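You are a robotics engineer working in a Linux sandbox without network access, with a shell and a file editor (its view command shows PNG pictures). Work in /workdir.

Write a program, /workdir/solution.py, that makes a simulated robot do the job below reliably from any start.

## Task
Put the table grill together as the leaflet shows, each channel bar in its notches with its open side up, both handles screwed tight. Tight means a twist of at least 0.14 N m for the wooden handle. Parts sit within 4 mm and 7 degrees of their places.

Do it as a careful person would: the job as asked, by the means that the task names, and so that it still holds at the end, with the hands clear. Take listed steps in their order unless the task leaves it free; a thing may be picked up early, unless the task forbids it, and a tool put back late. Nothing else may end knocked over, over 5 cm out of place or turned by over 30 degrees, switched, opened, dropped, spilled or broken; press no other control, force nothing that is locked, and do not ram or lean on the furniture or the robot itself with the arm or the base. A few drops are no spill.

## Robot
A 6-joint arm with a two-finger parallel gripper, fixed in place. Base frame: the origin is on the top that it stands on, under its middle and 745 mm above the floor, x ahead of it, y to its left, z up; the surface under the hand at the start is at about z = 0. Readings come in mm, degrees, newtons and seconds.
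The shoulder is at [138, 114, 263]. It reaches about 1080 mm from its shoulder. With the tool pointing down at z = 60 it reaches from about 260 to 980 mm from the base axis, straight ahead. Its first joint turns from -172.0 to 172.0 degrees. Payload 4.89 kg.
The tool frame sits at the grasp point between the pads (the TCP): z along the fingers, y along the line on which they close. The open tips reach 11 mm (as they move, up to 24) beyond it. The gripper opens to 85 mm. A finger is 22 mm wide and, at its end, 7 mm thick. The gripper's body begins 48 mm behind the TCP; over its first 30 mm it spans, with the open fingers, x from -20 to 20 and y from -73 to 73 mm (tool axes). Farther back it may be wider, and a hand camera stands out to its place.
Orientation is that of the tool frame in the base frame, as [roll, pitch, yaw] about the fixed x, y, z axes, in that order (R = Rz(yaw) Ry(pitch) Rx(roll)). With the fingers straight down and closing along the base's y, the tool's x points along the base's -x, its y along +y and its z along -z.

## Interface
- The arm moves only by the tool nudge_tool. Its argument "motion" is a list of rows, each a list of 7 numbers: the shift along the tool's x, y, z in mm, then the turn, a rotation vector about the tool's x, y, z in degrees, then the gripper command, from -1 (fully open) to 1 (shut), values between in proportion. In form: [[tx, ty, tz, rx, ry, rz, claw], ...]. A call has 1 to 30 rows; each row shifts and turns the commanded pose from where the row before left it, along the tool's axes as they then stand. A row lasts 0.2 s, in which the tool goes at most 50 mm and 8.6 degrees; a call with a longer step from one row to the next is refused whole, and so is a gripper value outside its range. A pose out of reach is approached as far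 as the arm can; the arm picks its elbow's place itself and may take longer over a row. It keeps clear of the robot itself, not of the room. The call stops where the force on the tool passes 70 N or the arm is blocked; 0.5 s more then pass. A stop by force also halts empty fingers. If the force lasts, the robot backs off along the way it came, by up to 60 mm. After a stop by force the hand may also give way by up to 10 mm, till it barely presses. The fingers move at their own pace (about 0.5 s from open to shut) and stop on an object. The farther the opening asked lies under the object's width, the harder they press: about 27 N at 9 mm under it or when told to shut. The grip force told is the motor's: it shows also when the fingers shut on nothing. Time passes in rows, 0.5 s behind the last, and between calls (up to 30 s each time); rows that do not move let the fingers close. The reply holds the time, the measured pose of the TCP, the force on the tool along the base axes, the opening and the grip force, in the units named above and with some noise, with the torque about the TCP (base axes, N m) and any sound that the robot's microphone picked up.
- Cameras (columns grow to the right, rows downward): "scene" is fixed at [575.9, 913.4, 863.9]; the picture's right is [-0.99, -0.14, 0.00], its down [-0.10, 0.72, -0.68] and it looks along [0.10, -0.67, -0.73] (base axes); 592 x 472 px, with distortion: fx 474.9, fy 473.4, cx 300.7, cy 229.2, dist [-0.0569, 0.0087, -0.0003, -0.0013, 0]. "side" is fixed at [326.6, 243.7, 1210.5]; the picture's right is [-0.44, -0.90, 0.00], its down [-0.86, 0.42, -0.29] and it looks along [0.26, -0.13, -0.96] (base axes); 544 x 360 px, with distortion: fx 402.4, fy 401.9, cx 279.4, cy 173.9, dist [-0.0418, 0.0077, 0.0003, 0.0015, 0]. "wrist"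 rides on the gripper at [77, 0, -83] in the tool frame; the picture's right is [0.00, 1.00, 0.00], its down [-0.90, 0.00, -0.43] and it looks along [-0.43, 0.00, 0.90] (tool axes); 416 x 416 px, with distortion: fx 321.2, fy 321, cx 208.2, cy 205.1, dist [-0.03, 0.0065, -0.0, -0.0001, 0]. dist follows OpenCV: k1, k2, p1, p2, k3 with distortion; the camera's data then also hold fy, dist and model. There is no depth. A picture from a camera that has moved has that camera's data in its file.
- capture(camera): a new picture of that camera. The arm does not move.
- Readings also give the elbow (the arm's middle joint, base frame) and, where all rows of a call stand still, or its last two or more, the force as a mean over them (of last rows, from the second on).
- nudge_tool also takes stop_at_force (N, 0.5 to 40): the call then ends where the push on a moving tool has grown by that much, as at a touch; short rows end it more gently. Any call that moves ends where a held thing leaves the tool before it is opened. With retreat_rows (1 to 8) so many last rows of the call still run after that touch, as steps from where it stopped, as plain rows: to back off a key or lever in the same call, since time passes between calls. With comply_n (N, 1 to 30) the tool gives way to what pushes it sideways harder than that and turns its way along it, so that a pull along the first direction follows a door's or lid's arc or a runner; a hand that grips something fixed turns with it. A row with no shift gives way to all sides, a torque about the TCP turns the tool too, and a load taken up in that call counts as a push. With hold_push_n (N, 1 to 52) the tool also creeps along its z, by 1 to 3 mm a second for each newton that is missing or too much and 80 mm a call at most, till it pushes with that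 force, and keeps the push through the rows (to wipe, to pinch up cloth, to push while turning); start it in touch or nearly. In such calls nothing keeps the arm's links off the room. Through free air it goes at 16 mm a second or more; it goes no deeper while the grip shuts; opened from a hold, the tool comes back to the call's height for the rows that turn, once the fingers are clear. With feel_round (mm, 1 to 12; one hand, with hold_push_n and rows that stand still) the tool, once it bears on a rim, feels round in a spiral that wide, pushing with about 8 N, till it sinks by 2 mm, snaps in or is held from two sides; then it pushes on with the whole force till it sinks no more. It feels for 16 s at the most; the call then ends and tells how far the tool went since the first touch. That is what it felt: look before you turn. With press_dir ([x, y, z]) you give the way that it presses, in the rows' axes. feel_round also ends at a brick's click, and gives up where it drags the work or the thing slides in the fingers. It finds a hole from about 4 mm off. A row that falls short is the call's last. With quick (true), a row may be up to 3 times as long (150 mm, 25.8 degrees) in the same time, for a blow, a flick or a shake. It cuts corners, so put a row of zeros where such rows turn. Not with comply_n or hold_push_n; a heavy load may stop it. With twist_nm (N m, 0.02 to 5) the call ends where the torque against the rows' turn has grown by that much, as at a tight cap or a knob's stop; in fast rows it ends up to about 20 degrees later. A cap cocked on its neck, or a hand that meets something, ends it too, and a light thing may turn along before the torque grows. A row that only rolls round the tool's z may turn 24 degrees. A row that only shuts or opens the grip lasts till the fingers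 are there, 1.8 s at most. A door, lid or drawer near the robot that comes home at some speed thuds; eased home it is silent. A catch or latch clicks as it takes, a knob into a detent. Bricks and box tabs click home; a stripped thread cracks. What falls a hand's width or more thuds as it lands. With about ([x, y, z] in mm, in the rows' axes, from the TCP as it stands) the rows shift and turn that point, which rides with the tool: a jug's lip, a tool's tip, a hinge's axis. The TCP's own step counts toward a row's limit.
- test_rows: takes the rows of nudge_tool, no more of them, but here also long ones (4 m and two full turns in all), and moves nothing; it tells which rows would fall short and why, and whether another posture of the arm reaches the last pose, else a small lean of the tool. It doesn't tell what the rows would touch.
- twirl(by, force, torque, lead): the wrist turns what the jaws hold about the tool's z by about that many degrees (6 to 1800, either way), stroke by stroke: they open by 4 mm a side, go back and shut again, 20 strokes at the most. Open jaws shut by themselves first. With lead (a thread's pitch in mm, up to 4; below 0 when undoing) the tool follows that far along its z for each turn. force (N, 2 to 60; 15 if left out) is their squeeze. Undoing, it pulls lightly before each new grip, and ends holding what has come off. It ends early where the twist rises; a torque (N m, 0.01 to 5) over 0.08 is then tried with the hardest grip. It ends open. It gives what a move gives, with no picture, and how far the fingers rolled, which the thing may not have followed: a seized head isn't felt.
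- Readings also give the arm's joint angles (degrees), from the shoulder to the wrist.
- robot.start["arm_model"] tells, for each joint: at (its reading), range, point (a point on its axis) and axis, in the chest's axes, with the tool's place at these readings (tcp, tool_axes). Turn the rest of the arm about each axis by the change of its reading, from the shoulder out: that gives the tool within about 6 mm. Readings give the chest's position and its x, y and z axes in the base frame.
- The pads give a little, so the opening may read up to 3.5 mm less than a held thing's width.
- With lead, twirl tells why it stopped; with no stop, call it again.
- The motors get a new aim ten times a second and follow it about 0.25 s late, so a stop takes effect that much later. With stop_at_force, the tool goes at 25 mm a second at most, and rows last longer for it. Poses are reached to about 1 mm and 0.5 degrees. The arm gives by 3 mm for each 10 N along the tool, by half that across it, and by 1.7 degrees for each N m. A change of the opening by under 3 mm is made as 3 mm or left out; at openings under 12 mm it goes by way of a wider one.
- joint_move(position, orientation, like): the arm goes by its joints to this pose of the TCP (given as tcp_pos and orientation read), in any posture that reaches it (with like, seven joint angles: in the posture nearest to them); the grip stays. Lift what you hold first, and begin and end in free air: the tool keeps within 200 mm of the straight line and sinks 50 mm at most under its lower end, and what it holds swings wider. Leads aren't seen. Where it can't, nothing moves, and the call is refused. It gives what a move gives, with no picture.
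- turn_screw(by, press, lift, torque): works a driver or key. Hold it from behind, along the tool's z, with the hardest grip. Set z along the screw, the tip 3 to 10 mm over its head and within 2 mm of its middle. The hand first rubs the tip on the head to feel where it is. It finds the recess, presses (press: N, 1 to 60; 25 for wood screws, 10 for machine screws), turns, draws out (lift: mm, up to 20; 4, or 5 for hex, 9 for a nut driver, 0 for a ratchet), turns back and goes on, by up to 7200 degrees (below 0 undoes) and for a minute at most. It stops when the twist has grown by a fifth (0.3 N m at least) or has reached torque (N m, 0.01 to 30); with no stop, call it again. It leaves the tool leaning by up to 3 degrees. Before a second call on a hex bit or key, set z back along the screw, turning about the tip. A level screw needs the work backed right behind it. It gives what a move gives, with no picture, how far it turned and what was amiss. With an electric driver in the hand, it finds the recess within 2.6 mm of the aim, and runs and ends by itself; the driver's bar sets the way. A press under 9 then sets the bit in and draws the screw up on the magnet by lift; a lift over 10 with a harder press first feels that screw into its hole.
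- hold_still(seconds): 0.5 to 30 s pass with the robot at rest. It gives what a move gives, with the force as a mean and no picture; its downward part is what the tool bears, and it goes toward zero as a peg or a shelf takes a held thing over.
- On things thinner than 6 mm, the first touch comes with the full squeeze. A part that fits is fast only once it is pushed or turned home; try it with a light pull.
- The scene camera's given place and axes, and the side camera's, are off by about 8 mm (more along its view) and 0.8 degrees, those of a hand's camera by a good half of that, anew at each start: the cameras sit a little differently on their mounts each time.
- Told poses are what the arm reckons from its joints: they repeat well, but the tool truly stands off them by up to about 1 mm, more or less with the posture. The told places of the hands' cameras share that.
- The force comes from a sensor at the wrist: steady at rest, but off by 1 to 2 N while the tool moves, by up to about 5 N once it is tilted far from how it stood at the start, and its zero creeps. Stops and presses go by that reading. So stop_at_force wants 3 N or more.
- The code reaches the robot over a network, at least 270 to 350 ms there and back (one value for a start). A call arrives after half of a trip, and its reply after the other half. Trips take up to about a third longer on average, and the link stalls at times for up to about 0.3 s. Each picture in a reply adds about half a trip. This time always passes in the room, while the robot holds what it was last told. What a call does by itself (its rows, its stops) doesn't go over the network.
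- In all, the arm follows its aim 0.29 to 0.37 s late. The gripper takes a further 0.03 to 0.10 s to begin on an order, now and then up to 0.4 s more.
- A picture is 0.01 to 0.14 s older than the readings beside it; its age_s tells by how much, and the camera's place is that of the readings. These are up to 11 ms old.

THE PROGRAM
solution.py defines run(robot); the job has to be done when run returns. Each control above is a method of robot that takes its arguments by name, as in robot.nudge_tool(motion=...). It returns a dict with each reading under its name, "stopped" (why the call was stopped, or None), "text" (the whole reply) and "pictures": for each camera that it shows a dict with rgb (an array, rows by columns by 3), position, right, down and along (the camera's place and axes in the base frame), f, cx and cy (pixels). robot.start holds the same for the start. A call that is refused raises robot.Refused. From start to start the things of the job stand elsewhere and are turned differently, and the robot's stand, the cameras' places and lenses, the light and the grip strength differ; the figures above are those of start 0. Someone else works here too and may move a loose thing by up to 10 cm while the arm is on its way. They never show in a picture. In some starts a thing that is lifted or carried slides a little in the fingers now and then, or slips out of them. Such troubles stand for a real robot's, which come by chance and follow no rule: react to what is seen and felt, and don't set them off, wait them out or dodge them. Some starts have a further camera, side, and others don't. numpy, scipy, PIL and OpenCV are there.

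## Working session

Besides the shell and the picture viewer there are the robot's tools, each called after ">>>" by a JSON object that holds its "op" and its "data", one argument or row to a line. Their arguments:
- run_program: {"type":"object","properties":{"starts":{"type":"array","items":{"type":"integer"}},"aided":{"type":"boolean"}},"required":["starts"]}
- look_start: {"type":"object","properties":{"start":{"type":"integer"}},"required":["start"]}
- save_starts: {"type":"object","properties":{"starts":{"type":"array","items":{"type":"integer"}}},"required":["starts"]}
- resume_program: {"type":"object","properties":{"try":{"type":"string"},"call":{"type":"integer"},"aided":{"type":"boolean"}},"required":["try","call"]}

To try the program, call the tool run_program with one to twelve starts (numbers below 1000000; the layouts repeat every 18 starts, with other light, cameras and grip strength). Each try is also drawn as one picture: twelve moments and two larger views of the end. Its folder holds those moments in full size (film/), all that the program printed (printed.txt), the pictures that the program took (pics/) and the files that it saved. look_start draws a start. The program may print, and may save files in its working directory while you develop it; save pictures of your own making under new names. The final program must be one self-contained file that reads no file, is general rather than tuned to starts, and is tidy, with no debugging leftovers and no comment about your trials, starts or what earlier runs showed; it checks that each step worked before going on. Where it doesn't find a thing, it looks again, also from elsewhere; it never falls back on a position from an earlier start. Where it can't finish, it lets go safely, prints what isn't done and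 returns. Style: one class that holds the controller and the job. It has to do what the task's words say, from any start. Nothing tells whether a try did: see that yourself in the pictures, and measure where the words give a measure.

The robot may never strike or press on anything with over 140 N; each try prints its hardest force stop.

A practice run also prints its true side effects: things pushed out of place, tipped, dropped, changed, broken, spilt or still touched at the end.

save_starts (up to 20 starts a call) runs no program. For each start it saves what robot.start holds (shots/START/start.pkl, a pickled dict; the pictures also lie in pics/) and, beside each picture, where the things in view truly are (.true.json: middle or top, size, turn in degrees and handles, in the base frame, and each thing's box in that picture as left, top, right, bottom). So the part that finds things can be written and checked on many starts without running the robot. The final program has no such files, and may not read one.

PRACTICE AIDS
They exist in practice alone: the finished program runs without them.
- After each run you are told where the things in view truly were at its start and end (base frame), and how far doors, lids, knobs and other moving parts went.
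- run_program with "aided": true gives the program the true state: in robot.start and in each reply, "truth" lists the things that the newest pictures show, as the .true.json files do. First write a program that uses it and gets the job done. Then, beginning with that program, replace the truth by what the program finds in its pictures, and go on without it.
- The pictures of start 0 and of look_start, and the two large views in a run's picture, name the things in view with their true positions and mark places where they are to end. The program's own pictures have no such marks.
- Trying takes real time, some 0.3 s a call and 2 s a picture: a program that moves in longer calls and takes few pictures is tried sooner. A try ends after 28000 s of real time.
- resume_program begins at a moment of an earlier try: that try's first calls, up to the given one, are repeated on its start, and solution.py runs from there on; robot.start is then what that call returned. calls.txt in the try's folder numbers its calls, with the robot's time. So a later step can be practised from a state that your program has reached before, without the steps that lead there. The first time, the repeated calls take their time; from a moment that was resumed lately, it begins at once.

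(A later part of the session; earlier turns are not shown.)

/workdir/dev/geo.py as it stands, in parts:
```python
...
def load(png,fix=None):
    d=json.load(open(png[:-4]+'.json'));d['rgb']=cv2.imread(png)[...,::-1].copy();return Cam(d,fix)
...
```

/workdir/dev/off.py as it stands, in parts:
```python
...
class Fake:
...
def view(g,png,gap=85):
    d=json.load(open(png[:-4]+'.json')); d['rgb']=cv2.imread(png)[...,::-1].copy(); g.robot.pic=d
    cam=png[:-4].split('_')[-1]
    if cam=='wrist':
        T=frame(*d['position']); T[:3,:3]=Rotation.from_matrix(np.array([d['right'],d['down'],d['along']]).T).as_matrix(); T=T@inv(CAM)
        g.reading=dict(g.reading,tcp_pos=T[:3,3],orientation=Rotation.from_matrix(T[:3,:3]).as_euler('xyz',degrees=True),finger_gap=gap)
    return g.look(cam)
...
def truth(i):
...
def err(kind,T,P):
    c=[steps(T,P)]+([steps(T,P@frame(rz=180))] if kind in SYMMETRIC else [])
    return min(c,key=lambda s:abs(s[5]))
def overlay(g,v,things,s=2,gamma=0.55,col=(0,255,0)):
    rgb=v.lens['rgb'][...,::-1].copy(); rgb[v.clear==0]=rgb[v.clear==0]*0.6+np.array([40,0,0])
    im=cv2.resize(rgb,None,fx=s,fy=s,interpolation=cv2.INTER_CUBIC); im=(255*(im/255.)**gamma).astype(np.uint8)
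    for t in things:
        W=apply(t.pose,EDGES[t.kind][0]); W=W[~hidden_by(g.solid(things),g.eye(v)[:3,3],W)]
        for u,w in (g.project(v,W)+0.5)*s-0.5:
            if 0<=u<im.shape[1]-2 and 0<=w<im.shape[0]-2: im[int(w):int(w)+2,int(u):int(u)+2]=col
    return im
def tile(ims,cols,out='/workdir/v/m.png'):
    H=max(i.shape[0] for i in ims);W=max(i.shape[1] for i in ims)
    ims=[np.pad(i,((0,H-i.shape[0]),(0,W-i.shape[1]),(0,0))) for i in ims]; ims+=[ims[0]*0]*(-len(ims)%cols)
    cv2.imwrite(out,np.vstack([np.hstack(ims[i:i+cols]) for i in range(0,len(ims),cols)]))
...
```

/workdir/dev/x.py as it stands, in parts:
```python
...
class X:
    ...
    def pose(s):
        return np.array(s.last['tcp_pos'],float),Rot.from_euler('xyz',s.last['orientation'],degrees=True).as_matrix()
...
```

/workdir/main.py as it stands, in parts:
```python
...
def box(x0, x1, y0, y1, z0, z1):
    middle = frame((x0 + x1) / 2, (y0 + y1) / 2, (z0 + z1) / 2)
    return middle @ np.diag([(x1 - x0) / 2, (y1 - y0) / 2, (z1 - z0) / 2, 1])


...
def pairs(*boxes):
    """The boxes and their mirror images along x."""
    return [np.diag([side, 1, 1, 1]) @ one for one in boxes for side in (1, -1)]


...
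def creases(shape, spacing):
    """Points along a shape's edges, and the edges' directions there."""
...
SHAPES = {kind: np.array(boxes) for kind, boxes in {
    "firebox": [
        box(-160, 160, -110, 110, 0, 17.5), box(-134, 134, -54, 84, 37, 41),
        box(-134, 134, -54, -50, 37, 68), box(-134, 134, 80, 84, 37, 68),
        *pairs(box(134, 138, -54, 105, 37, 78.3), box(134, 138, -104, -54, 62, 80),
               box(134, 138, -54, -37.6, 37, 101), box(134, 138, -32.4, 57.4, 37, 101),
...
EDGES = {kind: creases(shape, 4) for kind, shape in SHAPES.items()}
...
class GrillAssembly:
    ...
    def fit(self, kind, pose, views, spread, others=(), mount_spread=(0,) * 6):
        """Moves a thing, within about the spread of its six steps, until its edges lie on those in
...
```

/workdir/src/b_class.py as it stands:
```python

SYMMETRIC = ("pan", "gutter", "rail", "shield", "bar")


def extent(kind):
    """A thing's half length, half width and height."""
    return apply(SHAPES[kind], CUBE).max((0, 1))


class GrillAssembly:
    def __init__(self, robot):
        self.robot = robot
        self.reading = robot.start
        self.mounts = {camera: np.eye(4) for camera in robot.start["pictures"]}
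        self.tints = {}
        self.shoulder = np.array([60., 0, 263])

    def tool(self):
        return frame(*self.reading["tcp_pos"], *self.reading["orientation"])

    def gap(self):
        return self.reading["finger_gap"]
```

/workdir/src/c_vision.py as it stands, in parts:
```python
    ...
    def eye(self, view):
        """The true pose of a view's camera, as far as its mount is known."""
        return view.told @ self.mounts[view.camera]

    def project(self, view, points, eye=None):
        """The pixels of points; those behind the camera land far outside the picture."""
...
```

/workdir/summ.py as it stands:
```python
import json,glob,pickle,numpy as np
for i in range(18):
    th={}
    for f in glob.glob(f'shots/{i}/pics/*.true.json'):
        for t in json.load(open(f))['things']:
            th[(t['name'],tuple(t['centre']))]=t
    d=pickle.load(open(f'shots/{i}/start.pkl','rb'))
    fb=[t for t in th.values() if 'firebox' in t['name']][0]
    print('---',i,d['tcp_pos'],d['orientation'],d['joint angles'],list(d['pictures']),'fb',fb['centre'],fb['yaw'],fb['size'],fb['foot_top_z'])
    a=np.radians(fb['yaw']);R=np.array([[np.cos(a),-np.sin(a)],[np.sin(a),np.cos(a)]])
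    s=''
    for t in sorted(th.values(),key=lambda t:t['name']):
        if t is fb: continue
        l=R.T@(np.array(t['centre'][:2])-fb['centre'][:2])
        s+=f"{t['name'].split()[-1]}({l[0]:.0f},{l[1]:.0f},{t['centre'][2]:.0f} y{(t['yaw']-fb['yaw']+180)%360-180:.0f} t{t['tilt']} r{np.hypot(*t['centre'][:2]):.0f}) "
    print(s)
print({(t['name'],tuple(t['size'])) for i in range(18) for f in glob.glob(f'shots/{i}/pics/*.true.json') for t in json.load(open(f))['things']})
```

```bash
cd /workdir; cat dev/x.py; cat dev/e6.py; cat dev/t2.py; ls runs/*; python3 summ.py | head -60
```

```text
import numpy as np, pickle
from scipy.spatial.transform import Rotation as Rot

CAM_P=np.array([77.,0,-83]); CAM_R=np.array([[0,1,0],[-0.902,0,-0.432],[-0.432,0,0.902]]).T
def down(az,tilt=0,side=0):
    a=np.radians(az); R=np.array([[-np.cos(a),-np.sin(a),0],[-np.sin(a),np.cos(a),0],[0,0,-1]]).T
    return R@Rot.from_euler('y',-tilt,degrees=True).as_matrix()@Rot.from_euler('x',side,degrees=True).as_matrix()
class X:
    def __init__(s,robot):
        s.r=robot; s.last=robot.start; s.claw=-1; s.log=[]
    def pose(s):
        return np.array(s.last['tcp_pos'],float),Rot.from_euler('xyz',s.last['orientation'],degrees=True).as_matrix()
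    def rows(s,p0,R0,p,R,step=45,ang=8):
        rv=Rot.from_matrix(R0.T@R).as_rotvec()
        n=int(max(1,np.ceil(np.linalg.norm(p-p0)/step),np.ceil(np.degrees(np.linalg.norm(rv))/ang)))
        rows=[];Rc=R0
        for i in range(n):
            rows.append([float(v) for v in list(Rc.T@(p-p0)/n)+list(np.degrees(rv)/n)+[s.claw]])
            Rc=Rc@Rot.from_rotvec(rv/n).as_matrix()
        return rows
    def move(s,p,R=None,step=45,**kw):
        p=np.array(p,float)
        p0,R0=s.pose()
        if R is None: R=R0
        rows=s.rows(p0,R0,p,R,step)
        for i in range(0,len(rows),30):
            s.last=s.r.nudge_tool(motion=rows[i:i+30],**kw)
        q,Q=s.pose()
        print('move',np.round(p,1),'err',np.round(q-p,1),np.round(np.degrees(Rot.from_matrix(R.T@Q).as_rotvec()),2),s.last['stopped'],s.last['t'],s.last['joint angles'],'F',s.last['contact_force'],'gap',s.last['finger_gap'])
        if np.linalg.norm(q-p)>5: print('   ',repr(s.last['text'][:300]))
    def grip(s,w,n=3):
        s.claw=float(np.clip(1-2*w/85,-1,1))
        s.last=s.r.nudge_tool(motion=[[0,0,0,0,0,0,s.claw]]*n)
        print('grip',w,s.last['finger_gap'],s.last['finger_force'],s.last['t'],s.last['contact_force'],s.last['tcp_pos'])
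    def look(s,target,dist,az,el):
        a,e=np.radians(az),np.radians(el)
        al=np.array([np.cos(a)*np.cos(e),np.sin(a)*np.cos(e),-np.sin(e)])
        dn=np.array([np.cos(a)*np.sin(e),np.sin(a)*np.sin(e),np.cos(e)])
        rt=np.cross(dn,al)
        R=Rot.from_matrix(np.array([rt,dn,al]).T@CAM_R.T).as_matrix()
        return np.array(target)-dist*al-R@CAM_P,R
    def snap(s,name,cam='wrist'):
        r=s.r.capture(camera=cam)
        s.log.append((name,r,s.last))
    def via(s,p,R,h=200):
        p0,R0=s.pose()
        h=max(p0[2],p[2],h)
        if h-p0[2]>2: s.move([p0[0],p0[1],h],R0)
        s.move([p[0],p[1],h],R)
        if h-p[2]>2: s.move(p,R)
    def go(s,t,d,az,el,name,h=200):
        p,R=s.look(t,d,az,el)
        s.via(p,R,h); s.snap(name)
    def save(s): pickle.dump(s.log,open('log.pkl','wb'))
def run(robot):
    x=X(robot)
    p,R=x.pose(); st={'p':p,'R':R}
    def mv(p,R=None,step=45,**kw):
        p=np.array(p,float); R=st['R'] if R is None else R
        rows=x.rows(st['p'],st['R'],p,R,step)
        for i in range(0,len(rows),30): x.last=robot.nudge_tool(motion=rows[i:i+30],**kw)
        q,Q=x.pose()
        print('mv',p.round(1),(q-p).round(1),x.last['contact_force'],x.last['moment'],x.last['finger_gap'],(x.last['stopped'] or '')[:60],x.last.get('sound',''))
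        if x.last['stopped']:
            d=p-st['p'];d/=np.linalg.norm(d);p=st['p']+d*(d@(q-st['p']))
        elif np.linalg.norm(q-p)>5: print('SHORT',x.last['text'][:300]); p,R=q,Q
        st['p'],st['R']=p,R
    def weigh():
        r=robot.hold_still(seconds=0.5);print('weigh',r['mean force'],r['moment'])
    def tr():
        r=robot.capture(camera='scene'); print([(t['name'][-6:],t['centre'],t['yaw'],t['tilt']) for t in r['truth'] if 'bar' not in t['name'] and 'handle' not in t['name']])
    mv([450,-200,250],down(-7)); weigh()
    # gutter
    x.grip(50,1); mv([304,-92,65]); x.snap('pre'); mv([304,-92,27],step=8,stop_at_force=8); x.grip(0,1); mv([304,-92,160]); weigh(); x.snap('held')
    mv([400,-247,160],down(0)); mv([400,-247,67.5+27+20]); x.snap('over'); mv([400,-247,67.5+27-3],step=1.5,stop_at_force=5); x.snap('in'); x.grip(42,1); mv([400,-247,200]); x.snap('done'); tr()
    for X0,y in ((162,35),(120,-60)):
        x.grip(16,1); mv([X0,-390,200],down(-89)); mv([X0,-390,85]); x.snap('pre'); mv([X0,-390,9+14+24.3],step=3,stop_at_force=8); x.snap('at'); x.grip(0,1); mv([X0,-390,200],step=20); weigh(); x.snap('held')
        zb=71.5 if y>0 else 76
        mv([400,-330+y,200],down(0)); mv([400,-330+y,zb+38.3+35]); x.snap('over'); mv([400,-330+y,zb+38.3-3],step=1.5,stop_at_force=5); x.snap('in'); x.grip(14,1); mv([400,-330+y,200]); x.snap('done'); tr()
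    x.grip(16,1); mv([78,-391,220],down(-89)); mv([78,-391,130]); x.snap('pre'); mv([78,-391,9+50+24.3],step=5,stop_at_force=8); x.grip(0,1); mv([78,-391,240],step=20); weigh(); x.snap('held')
    mv([400,-424,240],down(0)); mv([400,-424,76+74.3+35]); x.snap('over'); mv([400,-424,76+74.3-3],step=1.5,stop_at_force=5); x.snap('in'); x.grip(14,1); mv([400,-424,240]); x.snap('done'); tr()
    for i,(c,a) in enumerate((([683,-171],-60),([774,-310],11))):
        u=np.array([np.cos(np.radians(a)),np.sin(np.radians(a)),0]); g=np.array(c+[29.])-15*u
        x.grip(32,1); mv(g+[0,0,170],down(a)); mv(g+[0,0,35]); x.snap('pre'); mv(g,step=8,stop_at_force=8); x.grip(0,1); mv(g+[0,0,170]); weigh(); x.snap('held')
        X0=400+112-32*i
        mv([X0,-315,200],down(-90,-2.7)); mv([X0,-315,96.5+29+20]); x.snap('over'); mv([X0,-315,96.5+29-4],step=1.5,stop_at_force=5); x.snap('in'); x.grip(22,1); mv([X0,-315,200],step=15); x.snap('done')
    x.save()
from off import *
g=GrillAssembly(Fake(1)); TT=truth(1); fb=[t for t in TT if t.kind=='firebox'][0]
V=[view(g,f'runs/{f[:3]}_start1/pics/{f[4:]}_wrist.png') for f in '004/000 004/005 004/010 004/014 004/020 004/025 004/030 004/034 004/039 006/044 006/049'.split()]
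rng=np.random.default_rng(0)
for k in range(6):
    g.mounts['wrist']=np.eye(4); t0=time.time()
    P=fb.pose@frame(*rng.normal(0,3,2),rz=rng.normal(0,1))
    vs=V if k<2 else [V[j] for j in rng.choice(len(V),4,replace=False)]
    P,q=g.fit('firebox',P,vs,[5,5,1,0.05,0.05,2],mount_spread=[4,4,5,.5,.5,.5])
    print(err('firebox',fb.pose,P),round(q,2),steps(np.eye(4),g.mounts['wrist']),round(time.time()-t0,1))
    if k==0: M=g.mounts['wrist']; P0=P
g.mounts['wrist']=M; np.save('dev/mount1.npy',M)
for v in V:
    P,q=g.fit('firebox',fb.pose@frame(1,-1,rz=0.3),[v],[2,2,1,0.05,0.05,0.5]); print(err('firebox',fb.pose,P),round(q,2))
print('parts')
ims=[]
for f in '004/044 004/049 004/054 004/060 004/070 006/014 006/024 006/060 010/027 010/050 010/116 004/005'.split():
    v=view(g,f'runs/{f[:3]}_start1/pics/{f[4:]}_wrist.png',85 if f[:3]!='010' else 32 if f=='010/116' else 16); out=[]
    for t in TT:
        uv=g.project(v,t.pose[None,:3,3])[0]
        if t.kind in('firebox',) or abs(uv-208).max()>190: continue
        P,q=g.fit(t.kind,t.pose@frame(2,-1.5,rz=1),[v],[4,3,0.5,0.1,0.1,2],[o for o in TT if o is not t]); print(f,t.kind,err(t.kind,t.pose,P),round(q,2)); out.append(SimpleNamespace(kind=t.kind,pose=P))
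    ims.append(overlay(g,v,out,s=2)[::1,::1])
tile([cv2.resize(i,None,fx=.75,fy=.75,interpolation=cv2.INTER_AREA) for i in ims[:9]],3)
runs/002_start7:
pics

runs/003_start1:
calls.txt
film
film.png
pics
printed.txt
solution.py

runs/004_start1:
calls.txt
film
film.png
log.pkl
pics
printed.txt
solution.py

runs/005_start1:
calls.txt
film
film.png
log.pkl
pics
printed.txt
solution.py

runs/006_start1:
calls.txt
film
film.png
log.pkl
pics
printed.txt
solution.py

runs/007_start1:
calls.txt
film
film.png
log.pkl
pics
printed.txt
solution.py

runs/008_start1:
calls.txt
film
film.png
log.pkl
pics
printed.txt
solution.py

runs/009_start1:
calls.txt
film
film.png
pics
printed.txt
solution.py

runs/010_start1:
calls.txt
film
film.png
log.pkl
pics
printed.txt
solution.py
--- 0 [454.5, -107.7, 272.7] [-179.9, 0.1, -180.0] [-34.4, -9.2, 0.0, 124.6, 115.5, 90.0, -34.4] ['scene', 'wrist', 'side'] fb [585.0, 119.0, 51.0] -140.0 [388.0, 220.0, 101.0] [0.0, 101.0]
bar(-348,-172,8 y-34 t0 r880) bar(-138,-317,8 y35 t0 r664) bar(-381,-35,8 y87 t0 r939) bar(-306,161,8 y106 t0 r943) bar(-122,215,8 y-98 t0 r818) bar(-392,45,8 y79 t0 r974) bar(-479,189,8 y-4 t0 r1109) bar(-354,296,8 y-91 t0 r1053) pan(490,139,21 y87 t0 r425) gutter(-7,-166,9 y5 t0 r545) rail(256,40,26 y93 t0 r422) rail(298,42,26 y93 t0 r398) shield(340,45,49 y93 t0 r379) handle(-15,-287,14 y77 t91 r540) handle(187,-212,14 y-20 t91 r345) 
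--- 1 [443.4, -267.9, 341.6] [180.0, 0.0, -180.0] [-51.6, -4.0, 0.0, 109.3, 105.2, 90.0, -51.6] ['scene', 'wrist', 'side'] fb [400.0, -330.0, 51.0] -180.0 [388.0, 220.0, 101.0] [0.0, 101.0]
bar(-283,-159,8 y30 t0 r704) bar(-374,-20,8 y101 t0 r834) bar(-457,74,8 y78 t0 r947) bar(-346,296,8 y-91 t0 r974) bar(-225,146,8 y-179 t0 r786) bar(-364,177,8 y112 t0 r917) bar(7,198,8 y-98 t0 r658) bar(-168,225,8 y15 t0 r794) pan(488,5,21 y15 t0 r346) gutter(96,-238,9 y173 t0 r318) rail(238,60,26 y91 t0 r422) rail(280,60,26 y91 t0 r408) shield(322,61,49 y91 t0 r399) handle(-74,-164,14 y13 t91 r502) handle(76,144,14 y-8 t91 r574) 
--- 2 [360.8, -241.8, 320.8] [-180.0, 0.0, -180.0] [-59.1, -15.6, 0.0, 121.8, 106.2, 90.0, -59.1] ['scene', 'wrist', 'side'] fb [400.0, -330.0, 51.0] -180.0 [388.0, 220.0, 101.0] [0.0, 101.0]
bar(-262,-202,8 y156 t0 r674) bar(-385,-21,8 y78 t0 r844) bar(-143,207,8 y-88 t0 r764) bar(-303,53,8 y82 t0 r801) bar(-354,105,8 y90 t0 r870) bar(-295,156,8 y-100 t0 r848) bar(-266,371,8 y-102 t0 r967) bar(-383,253,8 y84 t0 r976) pan(477,110,21 y-10 t0 r447) gutter(-2,-273,9 y88 t0 r406) rail(233,83,26 y88 t0 r445) rail(275,81,26 y88 t0 r430) shield(317,79,49 y88 t0 r417) handle(-105,-178,14 y50 t91 r527) handle(23,167,14 y-34 t91 r624) 
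--- 3 [619.9, 62.4, 338.9] [180.0, 0.0, -180.0] [-7.4, 9.3, 0.0, 95.7, 105.0, 90.0, -7.4] ['scene', 'wrist', 'side'] fb [487.0, -324.0, 51.0] 178.0 [388.0, 220.0, 101.0] [0.0, 101.0]
bar(-424,-136,8 y-38 t0 r937) bar(-238,31,8 y-1 t0 r810) bar(-349,4,8 y99 t0 r902) bar(-376,57,8 y99 t0 r947) bar(-362,111,8 y101 t0 r956) bar(-74,203,8 y-43 t0 r766) bar(-304,309,8 y-79 t0 r1011) bar(-386,203,8 y-82 t0 r1021) pan(490,93,21 y-13 t0 r400) gutter(135,-270,9 y-7 t0 r365) rail(243,75,26 y95 t0 r459) rail(284,78,26 y95 t0 r440) shield(325,81,49 y95 t0 r425) handle(-246,-217,14 y-1 t91 r749) handle(99,211,14 y-156 t91 r654) 
--- 4 [420.6, -136.3, 293.6] [-180.0, 0.0, -179.9] [-41.0, -14.3, 0.0, 125.1, 110.8, 90.0, -41.1] ['scene', 'wrist', 'side'] fb [550.0, -280.0, 51.0] -180.0 [388.0, 220.0, 101.0] [0.0, 101.0]
bar(-345,-65,8 y90 t0 r920) bar(-88,221,8 y3 t0 r811) bar(-332,5,8 y-92 t0 r927) bar(-275,-284,8 y-17 t0 r825) bar(-384,62,8 y-98 t0 r995) bar(-208,229,8 y-86 t0 r913) bar(-375,136,8 y88 t0 r1014) bar(-404,269,8 y13 t0 r1101) pan(469,82,21 y130 t0 r371) gutter(-55,-278,9 y-47 t0 r605) rail(236,39,26 y87 t0 r448) rail(278,37,26 y87 t0 r418) shield(320,35,49 y87 t0 r390) handle(-195,-174,14 y83 t91 r753) handle(124,-250,14 y-143 t91 r427) 
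--- 5 [543.2, -261.2, 282.1] [-180.0, 0.1, -180.0] [-42.5, 10.0, 0.0, 103.7, 113.8, 90.0, -42.5] ['scene', 'wrist', 'side'] fb [350.0, -510.0, 51.0] -85.0 [388.0, 220.0, 101.0] [0.0, 101.0]
bar(-333,-26,8 y91 t0 r346) bar(-339,101,8 y104 t0 r451) bar(-404,-83,8 y-82 t0 r259) bar(-218,144,8 y-7 t0 r551) bar(-321,16,8 y-94 t0 r387) bar(-342,165,8 y85 t0 r509) bar(-370,326,8 y-14 t0 r653) bar(-174,326,8 y-91 t0 r728) pan(403,-84,21 y85 t0 r967) gutter(-98,-284,9 y30 t0 r441) rail(239,24,26 y85 t0 r844) rail(281,21,26 y85 t0 r881) shield(323,17,49 y85 t0 r919) handle(-275,-171,14 y44 t91 r296) handle(305,-279,14 y-59 t91 r844) 
--- 6 [384.8, -433.2, 292.5] [180.0, 0.0, 180.0] [-67.5, 8.3, 0.0, 104.0, 112.4, 90.0, -67.5] ['scene', 'wrist', 'side'] fb [497.0, -319.0, 51.0] 179.0 [388.0, 220.0, 101.0] [0.0, 101.0]
bar(-308,-50,8 y-61 t0 r851) bar(-287,-210,8 y-70 t0 r796) bar(-231,348,8 y110 t0 r986) bar(-440,-80,8 y15 t0 r970) bar(-391,69,8 y80 t0 r971) bar(-310,122,8 y-88 t0 r920) bar(-75,231,8 y-156 t0 r791) bar(-217,230,8 y107 t0 r900) pan(463,36,21 y91 t0 r349) gutter(19,-156,9 y1 t0 r508) rail(236,84,26 y87 t0 r476) rail(278,82,26 y87 t0 r452) shield(320,80,49 y87 t0 r431) handle(-257,56,14 y105 t91 r843) handle(60,-241,14 y-49 t91 r448) 
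--- 7 [497.9, -110.2, 260.4] [-180.0, 0.0, 180.0] [-31.4, -1.9, 0.0, 120.1, 118.2, 90.0, -31.4] ['scene', 'wrist', 'side'] fb [307.0, -456.0, 51.0] -90.0 [388.0, 220.0, 101.0] [0.0, 101.0]
bar(-169,-223,8 y-86 t0 r299) bar(-381,-33,8 y116 t0 r284) bar(-301,41,8 y91 t0 r381) bar(-321,92,8 y-94 t0 r421) bar(-319,142,8 y91 t0 r469) bar(-264,180,8 y88 t0 r523) bar(-84,278,8 y-156 t0 r693) bar(-282,296,8 y45 t0 r628) pan(477,9,21 y99 t0 r985) gutter(104,-289,9 y7 t0 r560) rail(271,92,26 y75 t0 r829) rail(312,81,26 y75 t0 r860) shield(352,70,49 y75 t0 r892) handle(-262,-125,14 y-159 t91 r266) handle(304,-240,14 y-63 t91 r763) 
--- 8 [599.6, 193.4, 280.9] [180.0, 0.0, 180.0] [6.2, 13.1, 0.0, 100.0, 113.1, 90.0, 6.2] ['scene', 'wrist', 'side'] fb [602.0, 90.0, 51.0] -134.0 [388.0, 220.0, 101.0] [0.0, 101.0]
bar(-449,-167,8 y-120 t0 r954) bar(-87,-198,8 y-83 t0 r595) bar(-396,-6,8 y90 t0 r952) bar(-376,-80,8 y91 t0 r906) bar(-323,113,8 y80 t0 r940) bar(-10,154,8 y96 t0 r720) bar(-249,203,8 y-93 t0 r930) bar(-213,275,8 y83 t0 r949) pan(460,-47,21 y89 t0 r324) gutter(187,-249,9 y27 t0 r320) rail(230,19,26 y88 t0 r465) rail(272,18,26 y88 t0 r442) shield(314,17,49 y88 t0 r423) handle(-253,-256,14 y3 t91 r745) handle(-95,-318,14 y-88 t91 r580) 
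--- 9 [394.4, -217.2, 262.1] [-180.0, 0.0, -179.9] [-52.6, -10.0, 0.0, 126.9, 116.9, 90.0, -52.7] ['scene', 'wrist', 'side'] fb [400.0, -330.0, 51.0] -180.0 [388.0, 220.0, 101.0] [0.0, 101.0]
bar(-446,-179,8 y-10 t0 r859) bar(-324,-66,8 y110 t0 r771) bar(-332,2,8 y93 t0 r804) bar(-355,60,8 y100 t0 r850) bar(-345,111,8 y90 t0 r866) bar(-357,155,8 y91 t0 r899) bar(-344,317,8 y-22 t0 r986) bar(-95,300,8 y-56 t0 r801) pan(463,26,21 y112 t0 r362) gutter(-94,-287,9 y171 t0 r496) rail(228,63,26 y90 t0 r429) rail(270,64,26 y90 t0 r415) shield(312,64,49 y90 t0 r404) handle(91,-165,14 y82 t91 r350) handle(-26,-196,14 y-82 t91 r447) 
--- 10 [499.9, 59.8, 294.7] [180.0, 0.0, 179.9] [-9.8, -5.3, 0.0, 117.7, 112.3, 90.0, -9.7] ['scene', 'wrist', 'side'] fb [550.0, -280.0, 51.0] 180.0 [388.0, 220.0, 101.0] [0.0, 101.0]
bar(-284,-209,8 y-25 t0 r837) bar(-311,-22,8 y90 t0 r899) bar(-303,30,8 y-85 t0 r908) bar(-308,140,8 y24 t0 r955) bar(-424,-119,8 y120 t0 r987) bar(-158,165,8 y93 t0 r836) bar(-392,276,8 y-99 t0 r1094) bar(-114,318,8 y141 t0 r894) pan(436,36,21 y77 t0 r336) gutter(-3,-267,9 y-134 t0 r553) rail(232,51,26 y89 t0 r459) rail(274,50,26 y89 t0 r430) shield(316,49,49 y89 t0 r404) handle(-417,113,14 y41 t91 r1044) handle(164,-243,14 y-19 t91 r388) 
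--- 11 [502.4, -118.8, 269.9] [180.0, 0.0, 179.8] [-32.1, -1.7, 0.0, 118.3, 116.7, 90.0, -31.9] ['scene', 'wrist', 'side'] fb [547.0, 154.0, 51.0] -136.0 [388.0, 220.0, 101.0] [0.0, 101.0]
bar(-315,67,8 y86 t0 r882) bar(-318,-96,8 y89 t0 r837) bar(-222,-275,8 y-155 t0 r722) bar(-354,14,8 y96 t0 r900) bar(-318,-36,8 y93 t0 r851) bar(-364,165,8 y-67 t0 r968) bar(-104,192,8 y62 t0 r760) bar(-350,297,8 y-37 t0 r1022) pan(433,83,21 y98 t0 r358) gutter(7,-296,9 y-91 t0 r494) rail(241,21,26 y91 t0 r389) rail(283,23,26 y91 t0 r364) shield(325,23,49 y91 t0 r341) handle(-310,-232,14 y-135 t91 r811) handle(182,-276,14 y-61 t91 r318) 
--- 12 [453.0, -60.0, 345.2] [-180.0, 0.0, -180.0] [-28.4, -14.7, 0.0, 117.5, 102.8, 90.0, -28.4] ['scene', 'wrist', 'side'] fb [517.0, -361.0, 51.0] 175.0 [388.0, 220.0, 101.0] [0.0, 101.0]
bar(-339,-140,8 y84 t0 r903) bar(-323,-45,8 y97 t0 r910) bar(-174,-340,8 y-24 t0 r721) bar(-336,46,8 y101 t0 r954) bar(-359,98,8 y-78 t0 r995) bar(-59,220,8 y-99 t0 r808) bar(-432,154,8 y-92 t0 r1085) bar(-199,269,8 y5 t0 r947) pan(497,52,21 y70 t0 r369) gutter(-12,-284,9 y65 t0 r560) rail(258,-12,26 y99 t0 r418) rail(300,-5,26 y99 t0 r396) shield(340,3,49 y99 t0 r378) handle(-226,-201,14 y-124 t91 r781) handle(176,-233,14 y66 t91 r380) 
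--- 13 [584.7, 41.5, 335.8] [-180.0, 0.0, -180.0] [-10.2, 4.4, 0.0, 101.8, 106.1, 90.0, -10.2] ['scene', 'wrist', 'side'] fb [444.0, -351.0, 51.0] -180.0 [388.0, 220.0, 101.0] [0.0, 101.0]
bar(-381,-35,8 y-58 t0 r883) bar(-224,-231,8 y-123 t0 r679) bar(-240,-62,8 y-166 t0 r743) bar(-440,170,8 y102 t0 r1026) bar(-296,94,8 y73 t0 r863) bar(-251,359,8 y50 t0 r994) bar(-132,202,8 y-92 t0 r798) bar(-389,238,8 y99 t0 r1020) pan(452,-7,21 y106 t0 r344) gutter(85,-168,9 y7 t0 r403) rail(237,63,26 y83 t0 r463) rail(279,58,26 y83 t0 r441) shield(320,53,49 y83 t0 r423) handle(-42,-253,14 y-79 t91 r496) handle(68,-331,14 y-107 t91 r377) 
--- 14 [540.9, -59.7, 287.9] [-180.0, 0.0, -180.0] [-23.1, 1.0, 0.0, 112.8, 113.8, 90.0, -23.1] ['scene', 'wrist', 'side'] fb [553.0, -230.0, 51.0] 179.0 [388.0, 220.0, 101.0] [0.0, 101.0]
bar(-365,-200,8 y-177 t0 r922) bar(-377,-58,8 y97 t0 r948) bar(-198,-250,8 y55 t0 r755) bar(-254,325,8 y5 t0 r977) bar(-354,32,8 y-120 t0 r945) bar(52,175,8 y-83 t0 r641) bar(-151,341,8 y-36 t0 r904) bar(-430,226,8 y-179 t0 r1083) pan(452,103,21 y88 t0 r340) gutter(-0,-266,9 y-58 t0 r559) rail(246,65,26 y87 t0 r422) rail(288,63,26 y87 t0 r391) shield(330,61,49 y87 t0 r361) handle(-288,-121,14 y-82 t91 r851) handle(194,-256,14 y94 t91 r364) 
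--- 15 [510.3, -311.4, 344.3] [-180.0, 0.0, 180.0] [-48.8, 6.9, 0.0, 97.6, 104.6, 90.0, -48.8] ['scene', 'wrist', 'side'] fb [550.0, -280.0, 51.0] -180.0 [388.0, 220.0, 101.0] [0.0, 101.0]
bar(-352,-80,8 y84 t0 r924) bar(-317,-37,8 y91 t0 r900) bar(-455,32,8 y-73 t0 r1052) bar(-280,-287,8 y-82 t0 r830) bar(-341,99,8 y86 t0 r968) bar(-342,200,8 y-59 t0 r1013) bar(-127,280,8 y123 t0 r879) bar(-322,306,8 y-98 t0 r1051) pan(492,29,21 y147 t0 r314) gutter(-81,-155,9 y-179 t0 r643) rail(243,14,26 y87 t0 r425) rail(285,12,26 y87 t0 r394) shield(327,10,49 y87 t0 r366) handle(-81,-227,14 y108 t91 r633) handle(166,-159,14 y57 t91 r403) 
--- 16 [392.1, 505.4, 256.6] [-180.0, -0.1, 180.0] [43.9, 18.6, 0.0, 96.6, 115.1, 90.0, 43.9] ['scene', 'wrist', 'side'] fb [513.0, 45.0, 51.0] -135.0 [388.0, 220.0, 101.0] [0.0, 101.0]
bar(-307,8,8 y-35 t0 r779) bar(-102,140,8 y87 t0 r684) bar(-327,-236,8 y90 t0 r727) bar(-313,274,8 y-110 t0 r931) bar(-105,288,8 y-118 t0 r795) bar(-322,191,8 y78 t0 r887) bar(-448,125,8 y98 t0 r958) bar(-129,187,8 y-95 t0 r737) pan(458,83,21 y115 t0 r419) gutter(25,-286,9 y173 t0 r372) rail(235,53,26 y95 t0 r416) rail(277,57,26 y95 t0 r405) shield(319,60,49 y95 t0 r398) handle(-464,18,14 y71 t91 r927) handle(-3,-184,14 y-83 t91 r424) 
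--- 17 [504.1, 142.1, 325.4] [-180.0, -0.1, -180.0] [1.1, -3.5, 0.0, 111.3, 107.7, 90.0, 1.1] ['scene', 'wrist', 'side'] fb [533.0, -322.0, 51.0] -176.0 [388.0, 220.0, 101.0] [0.0, 101.0]
bar(-227,-201,8 y-103 t0 r753) bar(-313,-38,8 y83 t0 r883) bar(-374,-100,8 y-79 t0 r920) bar(-386,28,8 y89 t0 r975) bar(-95,220,8 y-48 t0 r836) bar(-315,160,8 y-118 t0 r974) bar(-293,268,8 y-103 t0 r1018) bar(-274,360,8 y-90 t0 r1062) pan(457,-56,21 y85 t0 r307) gutter(194,-253,9 y-164 t0 r333) rail(247,27,26 y90 t0 r466) rail(290,27,26 y90 t0 r443) shield(332,27,49 y90 t0 r424) handle(-251,62,14 y-18 t91 r869) handle(-81,-209,14 y-128 t91 r609) 
{('wind shield', (298.0, 4.0, 81.0)), ('ember pan', (230.0, 100.0, 42.0)), ('wooden handle', (28.0, 28.0, 54.0)), ('grease gutter', (267.0, 32.0, 18.0)), ('table grill firebox', (388.0, 220.0, 101.0)), ('notched rail', (298.0, 4.0, 34.0)), ('channel bar', (17.0, 170.0, 16.0))}
```

View /workdir/start0/pics/000_scene.png

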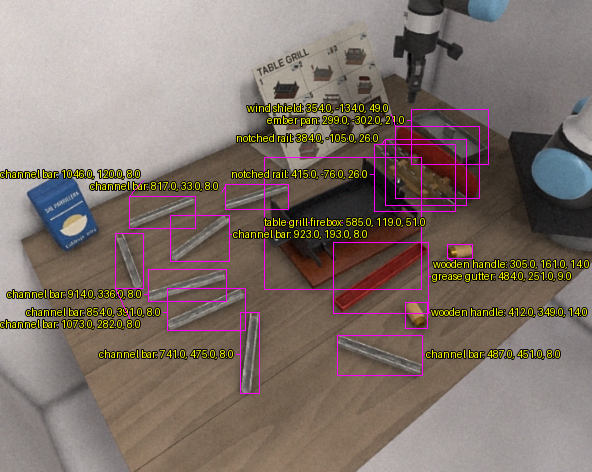

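```bash
cd /workdir; cat src/a_head.py src/b_class.py src/c_vision.py > main.py; cat > dev/t3.py <<'E'
from off import *
g=GrillAssembly(Fake(1)); TT=truth(1); g.mounts['wrist']=np.load('dev/mount1.npy')
rack=[t for t in TT if t.kind=='rack'][0]
c=[]
for f in sorted(glob.glob('runs/0*_start1/pics/*_wrist.png')):
    try: v=view(g,f)
    except Exception as e: continue
    uv=g.project(v,rack.pose[None,:3,3])[0]; d=norm(g.eye(v)[:3,3]-rack.pose[:3,3])
    if abs(uv-208).max()<130 and d<330: c.append(f); print(f,uv,round(d),g.eye(v)[:3,2])
E
python3 dev/t3.py
```

```text
runs/004_start1/pics/049_wrist.png [208.49 194.02] 321 [-0.65 -0.01 -0.76]
runs/004_start1/pics/054_wrist.png [299.27  98.93] 286 [-0.45 -0.26 -0.85]
runs/008_start1/pics/035_wrist.png [135.75 162.43] 231 [ 0.01 -0.43 -0.9 ]
runs/008_start1/pics/037_wrist.png [124.31 181.49] 196 [ 0.01 -0.43 -0.9 ]
runs/008_start1/pics/058_wrist.png [196.33 163.07] 225 [ 0.02 -0.43 -0.9 ]
runs/008_start1/pics/061_wrist.png [195.18 182.83] 190 [ 0.02 -0.43 -0.9 ]
runs/008_start1/pics/082_wrist.png [249.78 145.83] 270 [ 0.01 -0.43 -0.9 ]
runs/010_start1/pics/027_wrist.png [138.33 200.07] 187 [ 0.02 -0.43 -0.9 ]
runs/010_start1/pics/029_wrist.png [122.49 234.01] 154 [ 0.02 -0.43 -0.9 ]
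runs/010_start1/pics/034_wrist.png [162.67 146.77] 294 [ 0.02 -0.43 -0.9 ]
runs/010_start1/pics/050_wrist.png [211.72 202.25] 182 [ 0.02 -0.43 -0.9 ]
runs/010_start1/pics/053_wrist.png [212.14 225.49] 157 [ 0.02 -0.43 -0.9 ]
runs/010_start1/pics/058_wrist.png [209.81 147.04] 291 [ 0.02 -0.43 -0.9 ]
runs/010_start1/pics/074_wrist.png [242.69 145.96] 307 [ 0.04 -0.43 -0.9 ]
runs/010_start1/pics/080_wrist.png [242.68 146.  ] 307 [ 0.04 -0.43 -0.9 ]
```

```bash
cd /workdir; cat > dev/t3.py <<'E'
from off import *
g=GrillAssembly(Fake(1)); TT=truth(1); g.mounts['wrist']=np.load('dev/mount1.npy')
rack=[t for t in TT if t.kind=='rack'][0]
ims=[]
for f in '004/049 010/058 010/074 008/082'.split():
    v=view(g,f'runs/{f[:3]}_start1/pics/{f[4:]}_wrist.png',16 if f[:3]!='004' else 85)
    ims.append(overlay(g,v,[rack],s=3)[200:950,200:1050])
tile(ims,2)
E
python3 dev/t3.py
```

```text
(no output)
```

View /workdir/v/m.png

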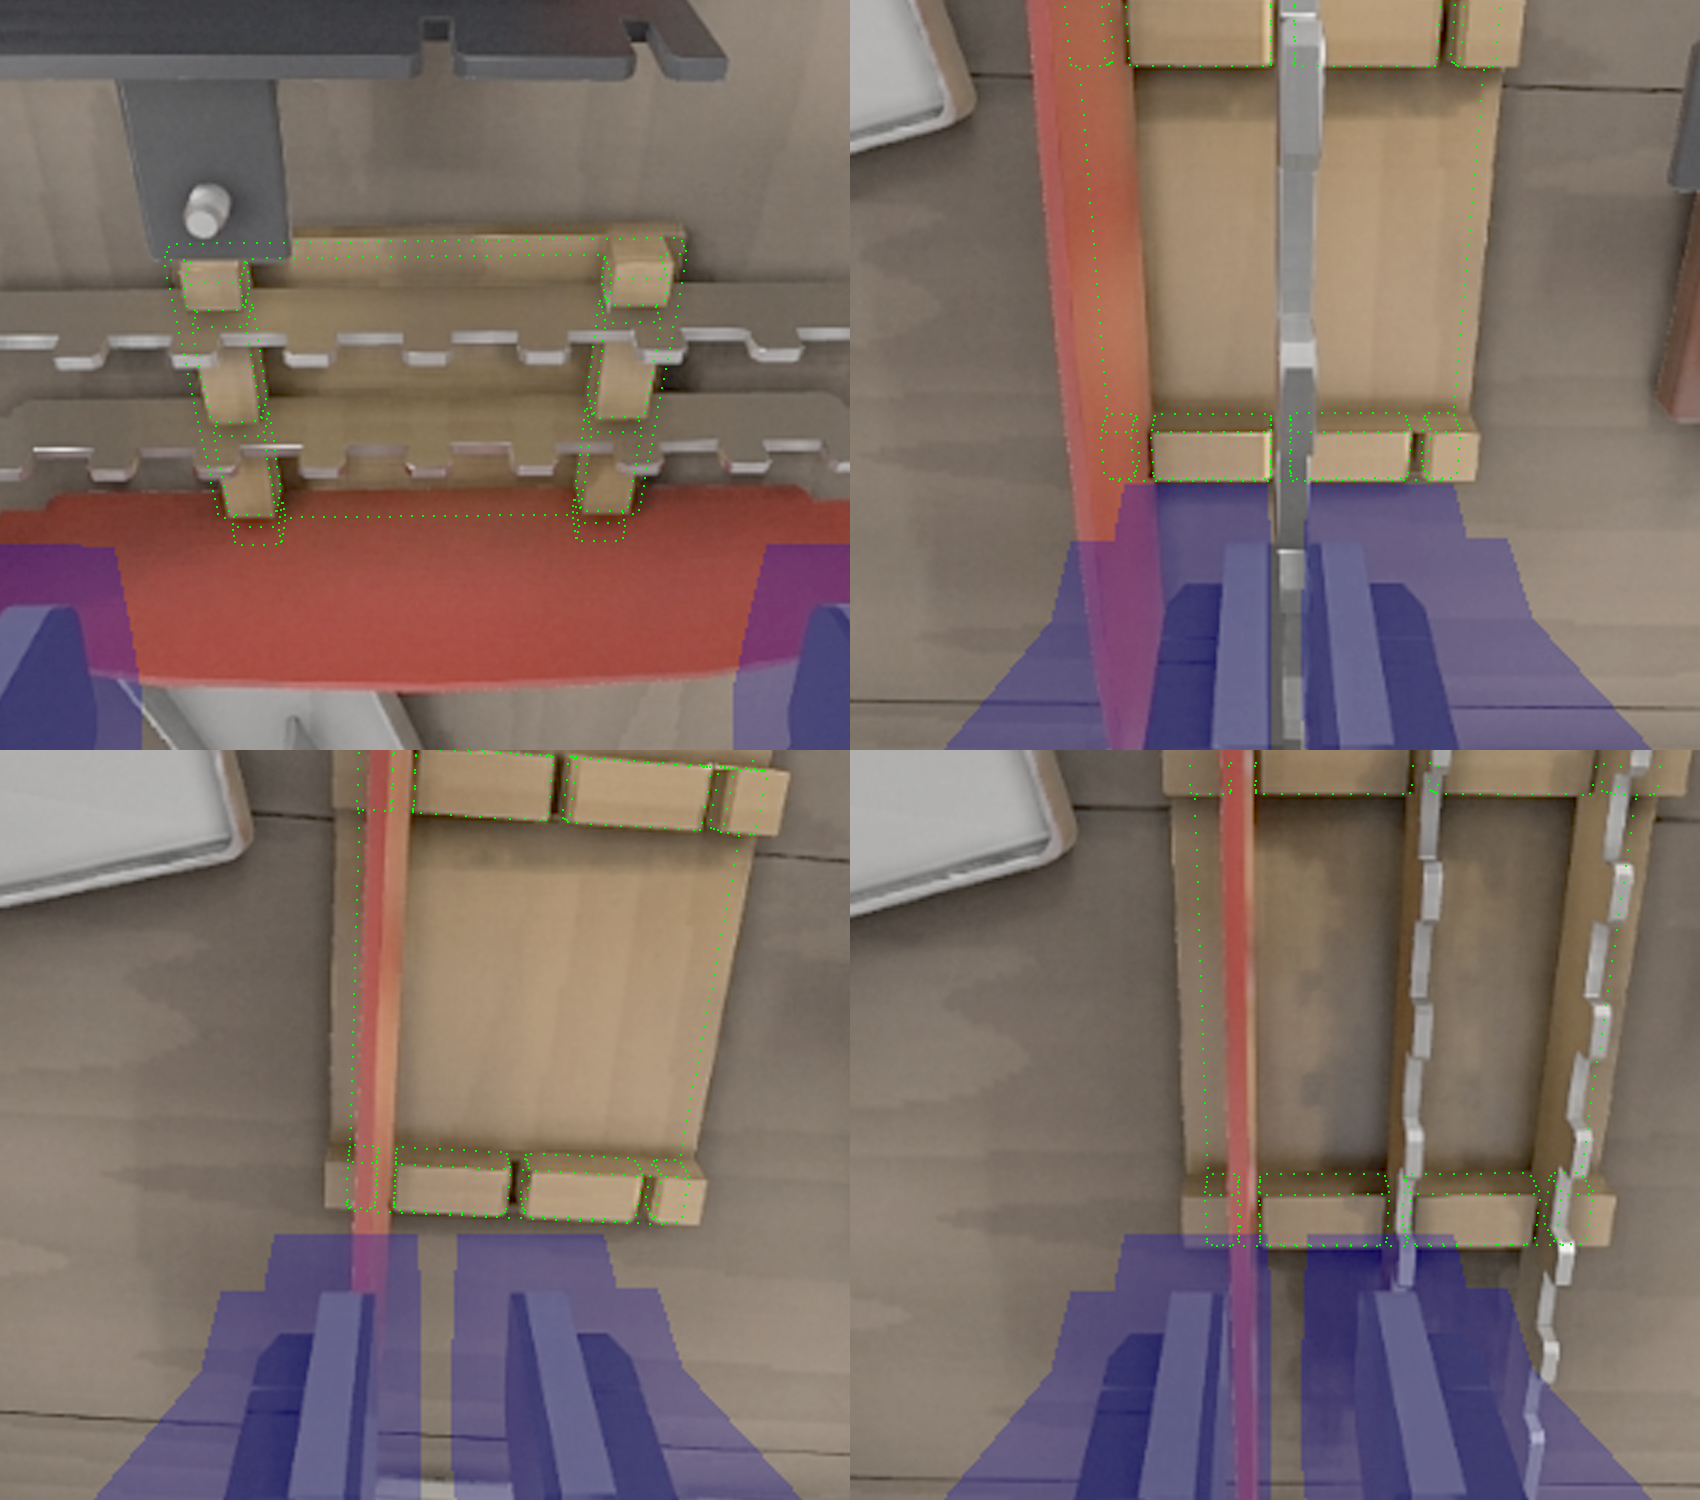

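```bash
cd /workdir; cat > dev/t3.py <<'E'
from off import *
import main
g=GrillAssembly(Fake(1)); TT=truth(1); g.mounts['wrist']=np.load('dev/mount1.npy')
rack=[t for t in TT if t.kind=='rack'][0]
V=[view(g,f'runs/{f[:3]}_start1/pics/{f[4:]}_wrist.png',16 if f[:3]!='004' else 85) for f in '004/049 010/058 010/074 008/082 004/054 010/034'.split()]
def mk(p):
    L,W,B,x0,x1,H,s=p
    return np.array([box(-L,L,-W,W,0,B),*pairs(*[box(x0,x1,a,b,B,H) for a,b in ((-W,-42-s),(-42+s,-s),(s,42-s),(42+s,W))])])
def sc(p):
    SHAPES['rack']=mk(p); EDGES['rack']=creases(SHAPES['rack'],4)
    return [g.fit('rack',rack.pose,[v],[1,1,.3,.05,.05,.5]) for v in V]
p=np.array([67,60,9,53,67,22,3.])
f=lambda p:np.mean([q for _,q in sc(p)])
b=f(p)
for it in range(2):
  for i in range(7):
    for d in (2,-2,1,-1,.5,-.5):
        q=p.copy(); q[i]+=d
        if q[4]>q[0]: q[0]=q[4]
        s=f(q)
        if s>b: b,p=s,q
  print(p,b)
R=sc(p)
for P,q in R: print(err('rack',rack.pose,P),q)
tile([overlay(g,v,[SimpleNamespace(kind='rack',pose=P)],s=3)[200:950,200:1050] for v,(P,q) in zip(V[:4],R)],2)
E
python3 dev/t3.py
```

```text
[67.5 60.   8.5 50.5 67.  24.   4. ] 0.45436997519282957
[69.  60.   8.5 51.  68.5 23.5  4. ] 0.491292540619469
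[ 0.23  0.3   0.12  0.    0.   -0.03] 0.42284057198380526
[-0.33  0.72  0.06  0.    0.   -0.05] 0.4379673741074467
[-0.34  0.54 -0.06  0.   -0.   -0.16] 0.5841376336954796
[-0.37  0.18  0.01  0.    0.   -0.09] 0.5466058503081583
[-0.46  0.17 -0.03  0.   -0.   -0.14] 0.5130536405399867
[-0.65  0.49 -0.   -0.    0.   -0.13] 0.4431501730819376
```

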